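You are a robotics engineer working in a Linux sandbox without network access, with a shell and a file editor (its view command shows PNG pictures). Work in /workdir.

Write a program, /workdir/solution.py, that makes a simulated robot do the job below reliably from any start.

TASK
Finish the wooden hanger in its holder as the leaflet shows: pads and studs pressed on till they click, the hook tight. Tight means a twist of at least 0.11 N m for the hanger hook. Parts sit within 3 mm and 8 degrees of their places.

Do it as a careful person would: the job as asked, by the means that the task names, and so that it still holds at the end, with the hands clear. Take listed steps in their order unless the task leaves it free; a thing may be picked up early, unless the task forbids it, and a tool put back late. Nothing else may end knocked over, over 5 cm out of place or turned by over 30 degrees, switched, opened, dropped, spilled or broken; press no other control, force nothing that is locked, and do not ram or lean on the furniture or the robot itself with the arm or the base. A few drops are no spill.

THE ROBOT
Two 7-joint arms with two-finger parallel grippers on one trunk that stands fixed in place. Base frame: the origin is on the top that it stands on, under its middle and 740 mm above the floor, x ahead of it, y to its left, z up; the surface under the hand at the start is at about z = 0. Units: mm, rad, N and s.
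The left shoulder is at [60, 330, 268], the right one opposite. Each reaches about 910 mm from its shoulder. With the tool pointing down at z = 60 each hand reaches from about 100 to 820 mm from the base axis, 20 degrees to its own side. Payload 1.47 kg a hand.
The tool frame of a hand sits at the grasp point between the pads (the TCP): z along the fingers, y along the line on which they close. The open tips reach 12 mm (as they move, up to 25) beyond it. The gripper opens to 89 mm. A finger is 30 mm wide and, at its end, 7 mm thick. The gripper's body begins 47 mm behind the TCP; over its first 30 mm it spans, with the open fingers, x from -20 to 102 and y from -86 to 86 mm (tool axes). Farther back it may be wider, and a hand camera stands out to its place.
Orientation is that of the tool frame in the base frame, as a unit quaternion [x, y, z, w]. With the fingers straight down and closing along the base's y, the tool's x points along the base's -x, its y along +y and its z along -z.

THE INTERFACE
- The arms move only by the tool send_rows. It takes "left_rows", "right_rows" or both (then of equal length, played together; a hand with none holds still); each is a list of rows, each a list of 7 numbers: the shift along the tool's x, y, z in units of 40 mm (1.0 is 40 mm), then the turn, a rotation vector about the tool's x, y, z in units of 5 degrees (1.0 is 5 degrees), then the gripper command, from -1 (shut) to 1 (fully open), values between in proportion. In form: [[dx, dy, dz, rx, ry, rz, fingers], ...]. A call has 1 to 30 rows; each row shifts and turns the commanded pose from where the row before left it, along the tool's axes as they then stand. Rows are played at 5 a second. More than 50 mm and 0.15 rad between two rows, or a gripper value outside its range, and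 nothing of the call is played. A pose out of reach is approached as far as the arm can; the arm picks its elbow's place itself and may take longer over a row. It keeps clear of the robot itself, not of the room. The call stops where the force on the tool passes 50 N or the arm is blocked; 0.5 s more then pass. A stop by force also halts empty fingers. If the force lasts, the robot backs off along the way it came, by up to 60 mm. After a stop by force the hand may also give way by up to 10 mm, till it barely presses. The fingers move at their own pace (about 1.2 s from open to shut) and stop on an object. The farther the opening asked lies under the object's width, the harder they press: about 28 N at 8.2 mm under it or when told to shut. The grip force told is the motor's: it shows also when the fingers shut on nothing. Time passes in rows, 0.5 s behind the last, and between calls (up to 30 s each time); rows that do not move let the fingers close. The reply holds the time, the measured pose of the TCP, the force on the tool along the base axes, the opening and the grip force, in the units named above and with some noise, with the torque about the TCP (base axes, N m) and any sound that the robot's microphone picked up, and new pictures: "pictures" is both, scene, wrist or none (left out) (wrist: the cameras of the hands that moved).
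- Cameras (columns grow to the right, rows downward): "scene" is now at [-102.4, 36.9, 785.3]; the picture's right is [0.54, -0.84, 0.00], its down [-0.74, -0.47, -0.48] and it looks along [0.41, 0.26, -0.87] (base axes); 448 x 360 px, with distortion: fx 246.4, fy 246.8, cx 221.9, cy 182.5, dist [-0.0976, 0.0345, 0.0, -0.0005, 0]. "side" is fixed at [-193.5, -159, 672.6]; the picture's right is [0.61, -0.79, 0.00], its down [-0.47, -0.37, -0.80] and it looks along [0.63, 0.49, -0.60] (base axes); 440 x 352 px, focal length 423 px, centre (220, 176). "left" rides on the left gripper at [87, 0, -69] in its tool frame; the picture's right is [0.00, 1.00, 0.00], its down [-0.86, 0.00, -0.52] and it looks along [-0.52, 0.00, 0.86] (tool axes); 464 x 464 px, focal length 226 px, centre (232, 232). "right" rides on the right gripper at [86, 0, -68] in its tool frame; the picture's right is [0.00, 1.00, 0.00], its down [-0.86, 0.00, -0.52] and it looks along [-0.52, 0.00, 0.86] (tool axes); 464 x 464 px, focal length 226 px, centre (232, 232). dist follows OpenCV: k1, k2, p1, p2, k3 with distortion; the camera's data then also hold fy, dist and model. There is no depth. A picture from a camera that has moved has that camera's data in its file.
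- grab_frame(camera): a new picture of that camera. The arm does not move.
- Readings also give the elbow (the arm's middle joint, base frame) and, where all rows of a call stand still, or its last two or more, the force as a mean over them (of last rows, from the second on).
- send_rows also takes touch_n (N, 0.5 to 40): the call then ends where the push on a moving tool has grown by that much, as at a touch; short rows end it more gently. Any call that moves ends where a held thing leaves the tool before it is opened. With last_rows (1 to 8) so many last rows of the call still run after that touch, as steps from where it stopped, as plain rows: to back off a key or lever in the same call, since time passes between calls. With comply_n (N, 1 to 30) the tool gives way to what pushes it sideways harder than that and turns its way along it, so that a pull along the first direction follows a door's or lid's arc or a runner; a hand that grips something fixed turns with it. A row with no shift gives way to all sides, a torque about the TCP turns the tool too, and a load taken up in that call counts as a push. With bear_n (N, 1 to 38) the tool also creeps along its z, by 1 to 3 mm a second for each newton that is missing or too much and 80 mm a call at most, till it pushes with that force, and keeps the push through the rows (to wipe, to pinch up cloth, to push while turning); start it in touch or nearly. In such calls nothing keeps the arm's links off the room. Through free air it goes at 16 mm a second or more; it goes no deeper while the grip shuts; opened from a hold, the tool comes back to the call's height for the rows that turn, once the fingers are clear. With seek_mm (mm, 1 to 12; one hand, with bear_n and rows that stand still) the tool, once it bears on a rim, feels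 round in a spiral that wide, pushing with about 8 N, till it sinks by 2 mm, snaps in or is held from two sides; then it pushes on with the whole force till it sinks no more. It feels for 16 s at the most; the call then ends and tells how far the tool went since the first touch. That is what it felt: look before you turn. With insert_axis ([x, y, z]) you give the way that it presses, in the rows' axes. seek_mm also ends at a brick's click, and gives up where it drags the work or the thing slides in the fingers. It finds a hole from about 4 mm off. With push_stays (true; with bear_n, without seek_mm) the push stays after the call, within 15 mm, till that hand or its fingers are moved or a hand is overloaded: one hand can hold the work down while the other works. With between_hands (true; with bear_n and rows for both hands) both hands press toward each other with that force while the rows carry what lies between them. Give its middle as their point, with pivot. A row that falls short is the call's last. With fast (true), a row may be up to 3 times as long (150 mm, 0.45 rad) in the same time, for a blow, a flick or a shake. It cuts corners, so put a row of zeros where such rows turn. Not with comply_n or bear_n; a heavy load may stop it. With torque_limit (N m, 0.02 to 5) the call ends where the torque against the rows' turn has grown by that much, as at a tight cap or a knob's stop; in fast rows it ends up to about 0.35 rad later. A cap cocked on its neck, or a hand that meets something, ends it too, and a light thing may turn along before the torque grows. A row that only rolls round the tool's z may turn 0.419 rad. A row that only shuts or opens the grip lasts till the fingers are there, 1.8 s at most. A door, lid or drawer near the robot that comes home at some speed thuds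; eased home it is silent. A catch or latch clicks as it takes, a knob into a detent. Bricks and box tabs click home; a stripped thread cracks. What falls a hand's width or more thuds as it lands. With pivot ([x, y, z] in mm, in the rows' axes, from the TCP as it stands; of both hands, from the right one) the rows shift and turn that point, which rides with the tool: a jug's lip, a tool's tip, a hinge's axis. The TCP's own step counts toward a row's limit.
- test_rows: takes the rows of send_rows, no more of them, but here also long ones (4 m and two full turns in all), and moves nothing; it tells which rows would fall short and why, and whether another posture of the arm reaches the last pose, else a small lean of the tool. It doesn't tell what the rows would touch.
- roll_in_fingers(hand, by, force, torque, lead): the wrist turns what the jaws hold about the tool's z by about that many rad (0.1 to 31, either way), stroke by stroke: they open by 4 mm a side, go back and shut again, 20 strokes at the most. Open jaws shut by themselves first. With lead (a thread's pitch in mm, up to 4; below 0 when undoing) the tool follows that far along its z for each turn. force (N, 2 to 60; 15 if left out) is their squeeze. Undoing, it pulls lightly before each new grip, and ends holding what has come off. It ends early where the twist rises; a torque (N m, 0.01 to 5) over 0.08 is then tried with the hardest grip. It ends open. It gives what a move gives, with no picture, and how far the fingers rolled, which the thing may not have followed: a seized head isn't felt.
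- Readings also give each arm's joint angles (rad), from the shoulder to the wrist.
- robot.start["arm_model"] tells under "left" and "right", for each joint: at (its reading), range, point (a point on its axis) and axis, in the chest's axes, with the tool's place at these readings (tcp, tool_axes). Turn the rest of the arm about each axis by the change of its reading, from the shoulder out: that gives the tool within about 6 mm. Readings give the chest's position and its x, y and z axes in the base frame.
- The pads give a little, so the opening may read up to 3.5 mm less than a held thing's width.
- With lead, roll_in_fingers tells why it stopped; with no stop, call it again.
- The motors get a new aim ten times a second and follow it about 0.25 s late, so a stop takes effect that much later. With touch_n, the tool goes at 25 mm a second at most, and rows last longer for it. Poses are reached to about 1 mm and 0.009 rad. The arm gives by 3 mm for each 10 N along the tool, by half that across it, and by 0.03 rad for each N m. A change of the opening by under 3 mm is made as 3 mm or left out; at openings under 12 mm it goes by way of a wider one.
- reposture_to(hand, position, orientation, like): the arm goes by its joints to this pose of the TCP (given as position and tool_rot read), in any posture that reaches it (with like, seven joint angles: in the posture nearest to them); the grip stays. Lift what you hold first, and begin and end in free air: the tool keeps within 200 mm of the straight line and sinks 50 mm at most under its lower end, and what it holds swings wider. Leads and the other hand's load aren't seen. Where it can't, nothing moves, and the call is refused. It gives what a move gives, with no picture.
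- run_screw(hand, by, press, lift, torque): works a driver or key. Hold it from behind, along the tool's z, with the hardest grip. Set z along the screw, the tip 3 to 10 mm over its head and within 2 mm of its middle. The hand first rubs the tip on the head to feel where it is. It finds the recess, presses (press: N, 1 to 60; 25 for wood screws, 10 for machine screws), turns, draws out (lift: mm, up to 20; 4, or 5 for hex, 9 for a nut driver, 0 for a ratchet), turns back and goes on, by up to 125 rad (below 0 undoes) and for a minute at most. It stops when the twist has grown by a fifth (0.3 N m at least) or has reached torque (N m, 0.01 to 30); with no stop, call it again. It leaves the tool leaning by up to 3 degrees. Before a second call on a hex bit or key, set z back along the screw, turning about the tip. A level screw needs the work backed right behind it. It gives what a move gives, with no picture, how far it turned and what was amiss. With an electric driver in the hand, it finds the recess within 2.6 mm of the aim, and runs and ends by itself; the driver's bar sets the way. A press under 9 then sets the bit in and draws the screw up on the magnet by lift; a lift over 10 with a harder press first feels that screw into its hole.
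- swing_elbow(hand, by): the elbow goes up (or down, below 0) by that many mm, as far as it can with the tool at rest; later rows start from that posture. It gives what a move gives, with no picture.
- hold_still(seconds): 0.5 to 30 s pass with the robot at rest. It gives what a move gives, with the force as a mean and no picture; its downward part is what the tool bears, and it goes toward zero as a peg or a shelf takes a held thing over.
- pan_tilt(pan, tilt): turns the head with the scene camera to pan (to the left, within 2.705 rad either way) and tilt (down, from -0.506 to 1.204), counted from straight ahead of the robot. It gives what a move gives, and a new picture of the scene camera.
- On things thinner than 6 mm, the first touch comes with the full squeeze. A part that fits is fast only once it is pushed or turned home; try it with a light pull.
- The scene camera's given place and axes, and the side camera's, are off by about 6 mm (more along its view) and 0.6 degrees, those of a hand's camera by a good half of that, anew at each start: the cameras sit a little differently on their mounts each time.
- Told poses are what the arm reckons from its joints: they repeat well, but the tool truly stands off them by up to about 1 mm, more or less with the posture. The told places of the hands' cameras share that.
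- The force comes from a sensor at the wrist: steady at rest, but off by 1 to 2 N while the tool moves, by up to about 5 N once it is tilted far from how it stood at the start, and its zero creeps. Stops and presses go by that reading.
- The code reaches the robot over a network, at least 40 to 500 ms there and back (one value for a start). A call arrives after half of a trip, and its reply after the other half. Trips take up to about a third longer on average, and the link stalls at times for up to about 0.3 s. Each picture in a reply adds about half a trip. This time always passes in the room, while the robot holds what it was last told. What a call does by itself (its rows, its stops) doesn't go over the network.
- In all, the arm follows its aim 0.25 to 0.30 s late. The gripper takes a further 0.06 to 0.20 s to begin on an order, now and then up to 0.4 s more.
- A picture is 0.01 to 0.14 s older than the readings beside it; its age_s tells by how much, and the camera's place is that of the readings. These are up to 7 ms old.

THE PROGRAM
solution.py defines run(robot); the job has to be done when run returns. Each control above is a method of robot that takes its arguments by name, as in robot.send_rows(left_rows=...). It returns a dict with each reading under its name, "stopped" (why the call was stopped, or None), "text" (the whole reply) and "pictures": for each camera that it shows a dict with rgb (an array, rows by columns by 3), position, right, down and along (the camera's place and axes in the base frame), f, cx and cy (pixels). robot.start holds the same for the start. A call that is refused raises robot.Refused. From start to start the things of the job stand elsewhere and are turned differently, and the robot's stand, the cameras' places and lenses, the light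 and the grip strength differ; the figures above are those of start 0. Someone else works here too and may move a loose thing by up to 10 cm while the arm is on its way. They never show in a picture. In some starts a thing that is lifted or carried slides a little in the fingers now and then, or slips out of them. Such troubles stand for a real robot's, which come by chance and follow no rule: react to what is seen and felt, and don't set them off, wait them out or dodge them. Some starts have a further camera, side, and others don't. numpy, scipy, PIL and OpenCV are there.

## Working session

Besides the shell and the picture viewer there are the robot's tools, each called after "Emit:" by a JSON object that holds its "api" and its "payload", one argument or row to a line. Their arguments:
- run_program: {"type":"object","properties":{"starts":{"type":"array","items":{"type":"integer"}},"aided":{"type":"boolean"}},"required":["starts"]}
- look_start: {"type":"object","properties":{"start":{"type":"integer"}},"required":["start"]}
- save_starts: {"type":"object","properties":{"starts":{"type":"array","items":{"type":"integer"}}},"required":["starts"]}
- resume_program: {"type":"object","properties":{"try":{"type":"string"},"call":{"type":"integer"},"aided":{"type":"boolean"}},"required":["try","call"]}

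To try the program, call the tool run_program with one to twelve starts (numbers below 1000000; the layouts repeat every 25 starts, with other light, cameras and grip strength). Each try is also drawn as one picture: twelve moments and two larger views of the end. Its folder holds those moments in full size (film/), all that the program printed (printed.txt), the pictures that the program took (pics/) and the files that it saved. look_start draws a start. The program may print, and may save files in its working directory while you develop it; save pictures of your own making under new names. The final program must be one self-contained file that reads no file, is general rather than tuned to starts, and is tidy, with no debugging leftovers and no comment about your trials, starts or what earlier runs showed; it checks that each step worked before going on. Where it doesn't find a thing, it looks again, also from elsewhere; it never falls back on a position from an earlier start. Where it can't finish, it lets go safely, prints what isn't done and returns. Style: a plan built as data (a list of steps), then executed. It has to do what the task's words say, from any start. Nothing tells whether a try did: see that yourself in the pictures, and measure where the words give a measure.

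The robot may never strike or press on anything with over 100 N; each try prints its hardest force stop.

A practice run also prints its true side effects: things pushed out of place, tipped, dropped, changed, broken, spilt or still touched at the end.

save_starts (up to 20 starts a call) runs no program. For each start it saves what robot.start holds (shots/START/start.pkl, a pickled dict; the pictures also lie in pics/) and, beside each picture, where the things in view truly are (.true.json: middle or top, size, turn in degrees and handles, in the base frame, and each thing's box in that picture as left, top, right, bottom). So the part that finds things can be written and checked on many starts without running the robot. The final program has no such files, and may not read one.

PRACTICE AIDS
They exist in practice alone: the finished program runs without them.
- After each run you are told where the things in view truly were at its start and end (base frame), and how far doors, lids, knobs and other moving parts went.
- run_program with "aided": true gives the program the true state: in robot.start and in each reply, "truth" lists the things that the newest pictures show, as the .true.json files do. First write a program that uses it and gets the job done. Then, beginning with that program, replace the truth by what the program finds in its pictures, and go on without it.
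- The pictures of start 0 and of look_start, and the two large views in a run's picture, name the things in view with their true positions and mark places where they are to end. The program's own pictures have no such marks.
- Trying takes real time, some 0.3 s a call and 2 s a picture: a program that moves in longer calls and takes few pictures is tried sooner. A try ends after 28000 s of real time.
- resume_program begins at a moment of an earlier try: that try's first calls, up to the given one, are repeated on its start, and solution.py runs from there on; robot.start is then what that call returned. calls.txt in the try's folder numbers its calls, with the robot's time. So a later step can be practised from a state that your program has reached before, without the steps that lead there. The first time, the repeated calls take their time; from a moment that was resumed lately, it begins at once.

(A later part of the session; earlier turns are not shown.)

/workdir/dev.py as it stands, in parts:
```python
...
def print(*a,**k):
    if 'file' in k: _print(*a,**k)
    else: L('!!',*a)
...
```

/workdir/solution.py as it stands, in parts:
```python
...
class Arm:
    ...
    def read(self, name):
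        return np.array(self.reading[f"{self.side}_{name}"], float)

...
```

Emit:
{"api": "run_program", "payload": {
  "starts": [126,127,129,130,133,136,137,138,139,140]
}}

```text
start 126: the program ran to its end; ended at 1320 s after 705 calls; force stops 0; side effects: none; picture: runs/071_start126/film.png
truly, at the start (base frame, mm): size ring middle [311.0, 345.0, 8.0], turned 152.0 degrees; shoulder pad middle [193.0, 342.0, 15.0], turned -162.0 degrees; strap stud middle [269.0, 209.0, 8.0], turned -39.0 degrees; shoulder pad middle [208.0, 153.0, 15.0], turned 105.0 degrees; strap stud middle [317.0, 131.0, 8.0], turned 123.0 degrees; hanger hook middle [363.0, 299.0, 7.0], turned 167.0 degrees; small wooden hanger middle [418.0, 242.0, 75.0], turned -99.0 degrees; hanger leaflet middle [603.0, 223.0, 133.0], turned -96.0 degrees
truly, at the end (base frame, mm): size ring middle [418.0, 243.0, 118.0], turned -119.0 degrees; shoulder pad middle [437.0, 365.0, 53.0], turned -99.0 degrees; strap stud middle [428.0, 309.0, 91.0], turned -137.0 degrees; shoulder pad middle [399.0, 120.0, 53.0], turned 81.0 degrees; strap stud middle [408.0, 176.0, 91.0], turned 4.0 degrees; hanger hook middle [418.0, 243.0, 167.0], turned -97.0 degrees; small blue t-shirt middle [350.0, -283.0, 24.0], its own corners (two of the hem, then the upper outer ends) [[336.0, -258.0, 2.0], [301.0, -208.0, 3.0], [323.0, -202.0, 4.0], [399.0, -335.0, 1.0]], the middle of its top edge [375.0, -165.0, 2.0], 26% lying open; folded orange t-shirt middle [272.0, -617.0, 30.0], turned -97.0 degrees; folded white t-shirt middle [278.0, -624.0, 10.0], turned -100.0 degrees
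slip the size ring over the post: the size ring has slid in the fingers
screw the hook tight: the part slipped out of the fingers
screw the hook tight: the part slipped out of the fingers
The hanger is finished.

start 127: the program ran to its end; ended at 1056 s after 564 calls; force stops 0; side effects: none; picture: runs/071_start127/film.png
truly, at the start (base frame, mm): size ring middle [248.0, 516.0, 8.0], turned 63.0 degrees; shoulder pad middle [329.0, 240.0, 15.0], turned -117.0 degrees; strap stud middle [318.0, 51.0, 8.0], turned 163.0 degrees; shoulder pad middle [274.0, 334.0, 15.0], turned -175.0 degrees; strap stud middle [381.0, 356.0, 8.0], turned -8.0 degrees; hanger hook middle [238.0, 245.0, 7.0], turned -122.0 degrees; hanger leaflet middle [599.0, 153.0, 133.0], turned -106.0 degrees; small wooden hanger middle [438.0, 291.0, 75.0], turned -104.0 degrees; small blue t-shirt middle [323.0, -226.0, 24.0], its own corners (two of the hem, then the upper outer ends) [[311.0, -200.0, 2.0], [281.0, -147.0, 3.0], [303.0, -143.0, 4.0], [366.0, -282.0, 1.0]], the middle of its top edge [358.0, -111.0, 2.0], 26% lying open
truly, at the end (base frame, mm): size ring middle [438.0, 291.0, 118.0], turned -52.0 degrees; shoulder pad middle [408.0, 171.0, 53.0], turned 76.0 degrees; strap stud middle [421.0, 226.0, 91.0], turned 3.0 degrees; shoulder pad middle [468.0, 411.0, 53.0], turned -104.0 degrees; strap stud middle [454.0, 356.0, 91.0], turned 161.0 degrees; hanger hook middle [438.0, 291.0, 167.0], turned -103.0 degrees; folded orange t-shirt middle [215.0, -551.0, 30.0], turned -102.0 degrees; folded white t-shirt middle [220.0, -559.0, 10.0], turned -105.0 degrees; small blue t-shirt middle [323.0, -226.0, 24.0], its own corners (two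 of the hem, then the upper outer ends) [[311.0, -200.0, 2.0], [281.0, -147.0, 3.0], [303.0, -143.0, 4.0], [366.0, -282.0, 1.0]], the middle of its top edge [358.0, -111.0, 2.0], 26% lying open
The hanger is finished.

start 129: the program ran to its end; ended at 1001 s after 471 calls; force stops 0; side effects: none; picture: runs/071_start129/film.png
truly, at the start (base frame, mm): size ring middle [228.0, 480.0, 8.0], turned -55.0 degrees; shoulder pad middle [298.0, 326.0, 15.0], turned -144.0 degrees; strap stud middle [298.0, 433.0, 8.0], turned 20.0 degrees; shoulder pad middle [391.0, 144.0, 15.0], turned 45.0 degrees; strap stud middle [288.0, 152.0, 8.0], turned -31.0 degrees; hanger hook middle [269.0, 588.0, 7.0], turned 95.0 degrees; small blue t-shirt middle [404.0, -133.0, 24.0], its own corners (two of the hem, then the upper outer ends) [[388.0, -110.0, 2.0], [349.0, -63.0, 3.0], [371.0, -56.0, 4.0], [457.0, -182.0, 1.0]], the middle of its top edge [419.0, -15.0, 2.0], 26% lying open
truly, at the end (base frame, mm): size ring middle [429.0, 396.0, 118.0], turned -167.0 degrees; shoulder pad middle [438.0, 519.0, 53.0], turned -94.0 degrees; strap stud middle [434.0, 462.0, 91.0], turned 111.0 degrees; shoulder pad middle [420.0, 271.0, 53.0], turned -94.0 degrees; strap stud middle [424.0, 328.0, 91.0], turned -47.0 degrees; hanger hook middle [429.0, 395.0, 167.0], turned -94.0 degrees; folded orange t-shirt middle [354.0, -473.0, 30.0], turned -93.0 degrees; folded white t-shirt middle [360.0, -480.0, 10.0], turned -95.0 degrees; small blue t-shirt middle [404.0, -133.0, 24.0], its own corners (two of the hem, then the upper outer ends) [[388.0, -110.0, 2.0], [349.0, -63.0, 3.0], [371.0, -56.0, 4.0], [457.0, -182.0, 1.0]], the middle of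 its top edge [419.0, -15.0, 2.0], 26% lying open; cedar block middle [137.0, -673.0, 9.0], turned -102.0 degrees
The hanger is finished.

start 130: the program ran to its end; ended at 1092 s after 508 calls; force stops 0; side effects: none; picture: runs/071_start130/film.png
truly, at the start (base frame, mm): size ring middle [309.0, 401.0, 8.0], turned 20.0 degrees; shoulder pad middle [292.0, 155.0, 15.0], turned -75.0 degrees; strap stud middle [237.0, 80.0, 8.0], turned -147.0 degrees; shoulder pad middle [255.0, 279.0, 15.0], turned -141.0 degrees; strap stud middle [207.0, 527.0, 8.0], turned 169.0 degrees; hanger hook middle [381.0, 362.0, 7.0], turned -27.0 degrees; small wooden hanger middle [417.0, 271.0, 75.0], turned -104.0 degrees; hanger leaflet middle [586.0, 217.0, 133.0], turned -100.0 degrees
truly, at the end (base frame, mm): size ring middle [417.0, 271.0, 118.0], turned -84.0 degrees; shoulder pad middle [385.0, 151.0, 53.0], turned -105.0 degrees; strap stud middle [400.0, 207.0, 91.0], turned -141.0 degrees; shoulder pad middle [448.0, 391.0, 53.0], turned 75.0 degrees; strap stud middle [434.0, 336.0, 91.0], turned 151.0 degrees; hanger hook middle [417.0, 271.0, 167.0], turned -104.0 degrees; small blue t-shirt middle [296.0, -244.0, 24.0], its own corners (two of the hem, then the upper outer ends) [[284.0, -218.0, 2.0], [255.0, -165.0, 3.0], [277.0, -161.0, 4.0], [339.0, -301.0, 1.0]], the middle of its top edge [332.0, -130.0, 2.0], 26% lying open; folded orange t-shirt middle [184.0, -568.0, 30.0], turned -103.0 degrees; folded white t-shirt middle [189.0, -576.0, 10.0], turned -106.0 degrees
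The hanger is finished.

start 133: the program ran to its end; ended at 1084 s after 569 calls; force stops 0; side effects: none; picture: runs/071_start133/film.png
truly, at the start (base frame, mm): size ring middle [333.0, 240.0, 8.0], turned -45.0 degrees; shoulder pad middle [358.0, 358.0, 15.0], turned -30.0 degrees; strap stud middle [238.0, 377.0, 8.0], turned -76.0 degrees; shoulder pad middle [254.0, 227.0, 15.0], turned 138.0 degrees; strap stud middle [236.0, 85.0, 8.0], turned -44.0 degrees; hanger hook middle [415.0, 447.0, 7.0], turned 46.0 degrees; small wooden hanger middle [424.0, 227.0, 75.0], turned -104.0 degrees; hanger leaflet middle [601.0, 180.0, 133.0], turned -92.0 degrees
truly, at the end (base frame, mm): size ring middle [424.0, 228.0, 118.0], turned -15.0 degrees; shoulder pad middle [454.0, 348.0, 53.0], turned -105.0 degrees; strap stud middle [440.0, 293.0, 91.0], turned 30.0 degrees; shoulder pad middle [393.0, 108.0, 53.0], turned 76.0 degrees; strap stud middle [407.0, 163.0, 91.0], turned -72.0 degrees; hanger hook middle [424.0, 228.0, 167.0], turned -103.0 degrees; small blue t-shirt middle [306.0, -288.0, 24.0], its own corners (two of the hem, then the upper outer ends) [[294.0, -263.0, 2.0], [264.0, -209.0, 3.0], [287.0, -206.0, 4.0], [349.0, -345.0, 1.0]], the middle of its top edge [342.0, -174.0, 2.0], 26% lying open; folded orange t-shirt middle [196.0, -613.0, 30.0], turned -103.0 degrees; folded white t-shirt middle [201.0, -621.0, 10.0], turned -105.0 degrees
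press on the right pad: the pad does not lie as it seemed to
The hanger is finished.

start 136: the program ran to its end; ended at 1098 s after 603 calls; force stops 0; side effects: none; picture: runs/071_start136/film.png
truly, at the start (base frame, mm): size ring middle [392.0, 345.0, 8.0], turned 76.0 degrees; shoulder pad middle [439.0, 27.0, 15.0], turned -16.0 degrees; strap stud middle [367.0, 83.0, 8.0], turned 69.0 degrees; shoulder pad middle [175.0, 122.0, 15.0], turned 129.0 degrees; strap stud middle [284.0, 154.0, 8.0], turned 89.0 degrees; hanger hook middle [318.0, 346.0, 7.0], turned -146.0 degrees; small wooden hanger middle [460.0, 233.0, 75.0], turned -101.0 degrees; hanger leaflet middle [634.0, 92.0, 133.0], turned -105.0 degrees
truly, at the end (base frame, mm): size ring middle [459.0, 233.0, 118.0], turned -99.0 degrees; shoulder pad middle [484.0, 354.0, 53.0], turned -102.0 degrees; strap stud middle [447.0, 167.0, 91.0], turned 165.0 degrees; shoulder pad middle [436.0, 111.0, 53.0], turned 79.0 degrees; strap stud middle [473.0, 298.0, 91.0], turned 141.0 degrees; hanger hook middle [460.0, 233.0, 167.0], turned -101.0 degrees; small blue t-shirt middle [371.0, -288.0, 24.0], its own corners (two of the hem, then the upper outer ends) [[358.0, -264.0, 2.0], [325.0, -212.0, 3.0], [347.0, -207.0, 4.0], [417.0, -343.0, 1.0]], the middle of its top edge [400.0, -172.0, 2.0], 26% lying open; folded orange t-shirt middle [279.0, -619.0, 30.0], turned -100.0 degrees; folded white t-shirt middle [285.0, -627.0, 10.0], turned -102.0 degrees
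press on the right stud: the stud does not lie as it seemed to
slip the size ring over the post: the part slipped out of the fingers
slip the size ring over the post: the part slipped out of the fingers
slip the size ring over the post: the part slipped out of the fingers
screw the hook tight: the hook does not lie as it seemed to
screw the hook tight: the part slipped out of the fingers
The hanger is finished.

start 137: the program ran to its end; ended at 1355 s after 648 calls; force stops 0; side effects: none; picture: runs/071_start137/film.png
truly, at the start (base frame, mm): size ring middle [283.0, 339.0, 8.0], turned -1.0 degrees; shoulder pad middle [256.0, 273.0, 15.0], turned 74.0 degrees; strap stud middle [242.0, 144.0, 8.0], turned -118.0 degrees; shoulder pad middle [283.0, 434.0, 15.0], turned -36.0 degrees; strap stud middle [197.0, 393.0, 8.0], turned 42.0 degrees; hanger hook middle [155.0, 209.0, 7.0], turned 132.0 degrees; hanger leaflet middle [543.0, 141.0, 133.0], turned -96.0 degrees; small wooden hanger middle [365.0, 281.0, 75.0], turned -98.0 degrees; small blue t-shirt middle [300.0, -244.0, 24.0], its own corners (two of the hem, then the upper outer ends) [[286.0, -220.0, 2.0], [251.0, -170.0, 3.0], [273.0, -164.0, 4.0], [349.0, -296.0, 1.0]], the middle of its top edge [324.0, -127.0, 2.0], 26% lying open
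truly, at the end (base frame, mm): size ring middle [365.0, 281.0, 118.0], turned 41.0 degrees; shoulder pad middle [346.0, 158.0, 53.0], turned -99.0 degrees; strap stud middle [355.0, 214.0, 91.0], turned -9.0 degrees; shoulder pad middle [383.0, 403.0, 53.0], turned 81.0 degrees; strap stud middle [375.0, 347.0, 91.0], turned -29.0 degrees; hanger hook middle [365.0, 280.0, 167.0], turned -97.0 degrees; folded orange t-shirt middle [224.0, -579.0, 30.0], turned -97.0 degrees; small blue t-shirt middle [300.0, -244.0, 24.0], its own corners (two of the hem, then the upper outer ends) [[286.0, -220.0, 2.0], [251.0, -170.0, 3.0], [273.0, -164.0, 4.0], [349.0, -296.0, 1.0]], the middle of its top edge [324.0, -127.0, 2.0], 26% lying open; folded white t-shirt middle [230.0, -586.0, 10.0], turned -100.0 degrees
press on the left stud: the part slipped out of the fingers
press on the left stud: the part slipped out of the fingers
press on the left stud: the stud does not lie as it seemed to
screw the hook tight: the hook has slid in the fingers
screw the hook tight: the part slipped out of the fingers
The hanger is finished.

start 138: the program ran to its end; ended at 1065 s after 517 calls; force stops 0; side effects: none; picture: runs/071_start138/film.png
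truly, at the start (base frame, mm): size ring middle [442.0, 96.0, 8.0], turned 15.0 degrees; shoulder pad middle [187.0, 501.0, 15.0], turned -121.0 degrees; strap stud middle [348.0, 324.0, 8.0], turned -71.0 degrees; shoulder pad middle [259.0, 279.0, 15.0], turned 175.0 degrees; strap stud middle [188.0, 355.0, 8.0], turned -62.0 degrees; hanger hook middle [296.0, 413.0, 7.0], turned 18.0 degrees; small blue t-shirt middle [408.0, -197.0, 24.0], its own corners (two of the hem, then the upper outer ends) [[391.0, -174.0, 2.0], [352.0, -127.0, 3.0], [373.0, -119.0, 4.0], [461.0, -244.0, 1.0]], the middle of its top edge [421.0, -77.0, 2.0], 26% lying open; small wooden hanger middle [423.0, 332.0, 75.0], turned -93.0 degrees
truly, at the end (base frame, mm): size ring middle [423.0, 331.0, 118.0], turned 98.0 degrees; shoulder pad middle [416.0, 208.0, 53.0], turned 87.0 degrees; strap stud middle [427.0, 399.0, 91.0], turned 168.0 degrees; shoulder pad middle [430.0, 456.0, 53.0], turned -94.0 degrees; strap stud middle [419.0, 265.0, 91.0], turned -151.0 degrees; hanger hook middle [423.0, 332.0, 167.0], turned -93.0 degrees; folded orange t-shirt middle [364.0, -537.0, 30.0], turned -92.0 degrees; folded white t-shirt middle [370.0, -544.0, 10.0], turned -94.0 degrees; small blue t-shirt middle [408.0, -197.0, 24.0], its own corners (two of the hem, then the upper outer ends) [[391.0, -174.0, 2.0], [352.0, -127.0, 3.0], [373.0, -119.0, 4.0], [461.0, -244.0, 1.0]], the middle of its top edge [421.0, -77.0, 2.0], 26% lying open
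The hanger is finished.

start 139: the program ran to its end; ended at 859 s after 463 calls; force stops 0; side effects: none; picture: runs/071_start139/film.png
truly, at the start (base frame, mm): size ring middle [382.0, 369.0, 8.0], turned -175.0 degrees; shoulder pad middle [349.0, 287.0, 15.0], turned 178.0 degrees; strap stud middle [206.0, 443.0, 8.0], turned -92.0 degrees; shoulder pad middle [281.0, 329.0, 15.0], turned 170.0 degrees; strap stud middle [411.0, 450.0, 8.0], turned 152.0 degrees; hanger hook middle [356.0, 452.0, 7.0], turned 156.0 degrees; small wooden hanger middle [454.0, 389.0, 75.0], turned -100.0 degrees; hanger leaflet middle [633.0, 312.0, 133.0], turned -99.0 degrees; small blue t-shirt middle [374.0, -134.0, 24.0], its own corners (two of the hem, then the upper outer ends) [[360.0, -109.0, 2.0], [327.0, -58.0, 3.0], [349.0, -53.0, 4.0], [421.0, -187.0, 1.0]], the middle of its top edge [401.0, -17.0, 2.0], 26% lying open
truly, at the end (base frame, mm): size ring middle [453.0, 389.0, 118.0], turned 105.0 degrees; shoulder pad middle [476.0, 511.0, 53.0], turned -100.0 degrees; strap stud middle [442.0, 323.0, 91.0], turned -163.0 degrees; shoulder pad middle [432.0, 267.0, 53.0], turned 80.0 degrees; strap stud middle [465.0, 455.0, 91.0], turned -8.0 degrees; hanger hook middle [454.0, 389.0, 167.0], turned -100.0 degrees; folded orange t-shirt middle [288.0, -466.0, 30.0], turned -99.0 degrees; folded white t-shirt middle [294.0, -473.0, 10.0], turned -101.0 degrees; small blue t-shirt middle [374.0, -134.0, 24.0], its own corners (two of the hem, then the upper outer ends) [[360.0, -109.0, 2.0], [327.0, -58.0, 3.0], [349.0, -53.0, 4.0], [421.0, -187.0, 1.0]], the middle of its top edge [401.0, -17.0, 2.0], 26% lying open
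The hanger is finished.

start 140: the program ran to its end; ended at 1141 s after 588 calls; force stops 0; side effects: none; picture: runs/071_start140/film.png
truly, at the start (base frame, mm): size ring middle [144.0, 481.0, 8.0], turned 131.0 degrees; shoulder pad middle [251.0, 233.0, 15.0], turned -144.0 degrees; strap stud middle [406.0, 486.0, 8.0], turned -56.0 degrees; shoulder pad middle [259.0, 387.0, 15.0], turned -61.0 degrees; strap stud middle [201.0, 298.0, 8.0], turned 63.0 degrees; hanger hook middle [165.0, 162.0, 7.0], turned -122.0 degrees; small wooden hanger middle [346.0, 352.0, 75.0], turned -83.0 degrees; small blue t-shirt middle [417.0, -172.0, 24.0], its own corners (two of the hem, then the upper outer ends) [[397.0, -153.0, 2.0], [350.0, -113.0, 3.0], [370.0, -102.0, 4.0], [477.0, -211.0, 1.0]], the middle of its top edge [410.0, -53.0, 2.0], 26% lying open
truly, at the end (base frame, mm): size ring middle [346.0, 352.0, 118.0], turned 162.0 degrees; shoulder pad middle [359.0, 229.0, 53.0], turned -84.0 degrees; strap stud middle [339.0, 419.0, 91.0], turned 177.0 degrees; shoulder pad middle [332.0, 475.0, 53.0], turned 96.0 degrees; strap stud middle [353.0, 285.0, 91.0], turned -45.0 degrees; hanger hook middle [346.0, 352.0, 167.0], turned -83.0 degrees; folded orange t-shirt middle [428.0, -515.0, 30.0], turned -82.0 degrees; folded white t-shirt middle [436.0, -521.0, 10.0], turned -85.0 degrees; small blue t-shirt middle [417.0, -172.0, 24.0], its own corners (two of the hem, then the upper outer ends) [[397.0, -153.0, 2.0], [350.0, -113.0, 3.0], [370.0, -102.0, 4.0], [477.0, -211.0, 1.0]], the middle of its top edge [410.0, -53.0, 2.0], 26% lying open
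slip the size ring over the post: the fingers closed to 0.0 mm on the size ring
The hanger is finished.
```

```bash
cd /workdir && cmp solution.py final_070.py && echo same && python -c "import ast;ast.parse(open('solution.py').read());print('parses')" && wc -l solution.py && ls runs | tail -14 && grep -n -E "open\(|truth|pickle|imread|np\.load" solution.py | head
```

```text
same
parses
2059 solution.py
068_start116
069_start103
070_start128
070_start145
071_start126
071_start127
071_start129
071_start130
071_start133
071_start136
071_start137
071_start138
071_start139
071_start140
```

View /workdir/runs/071_start137/film.png

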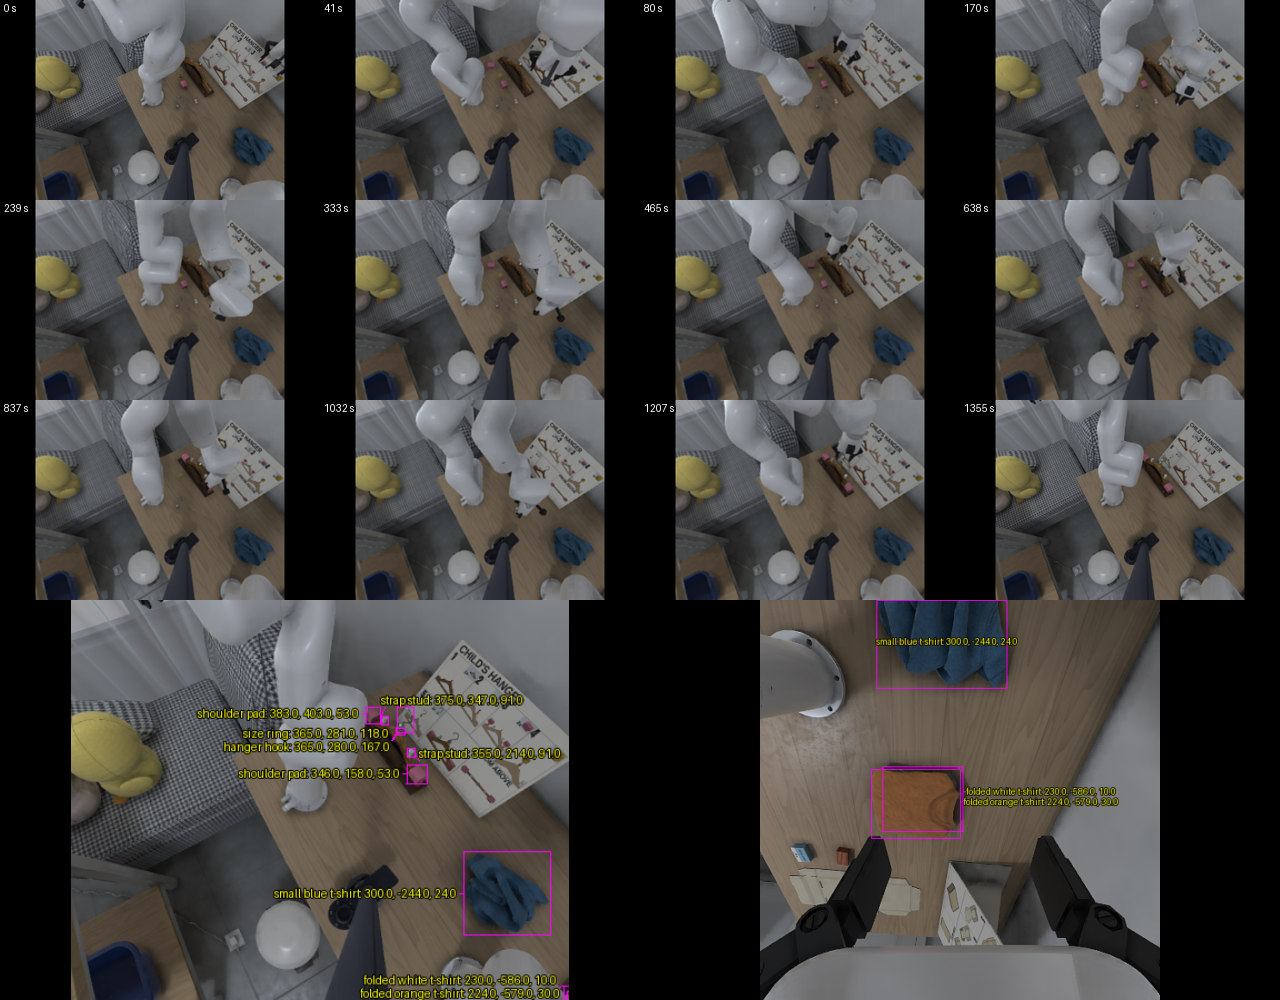

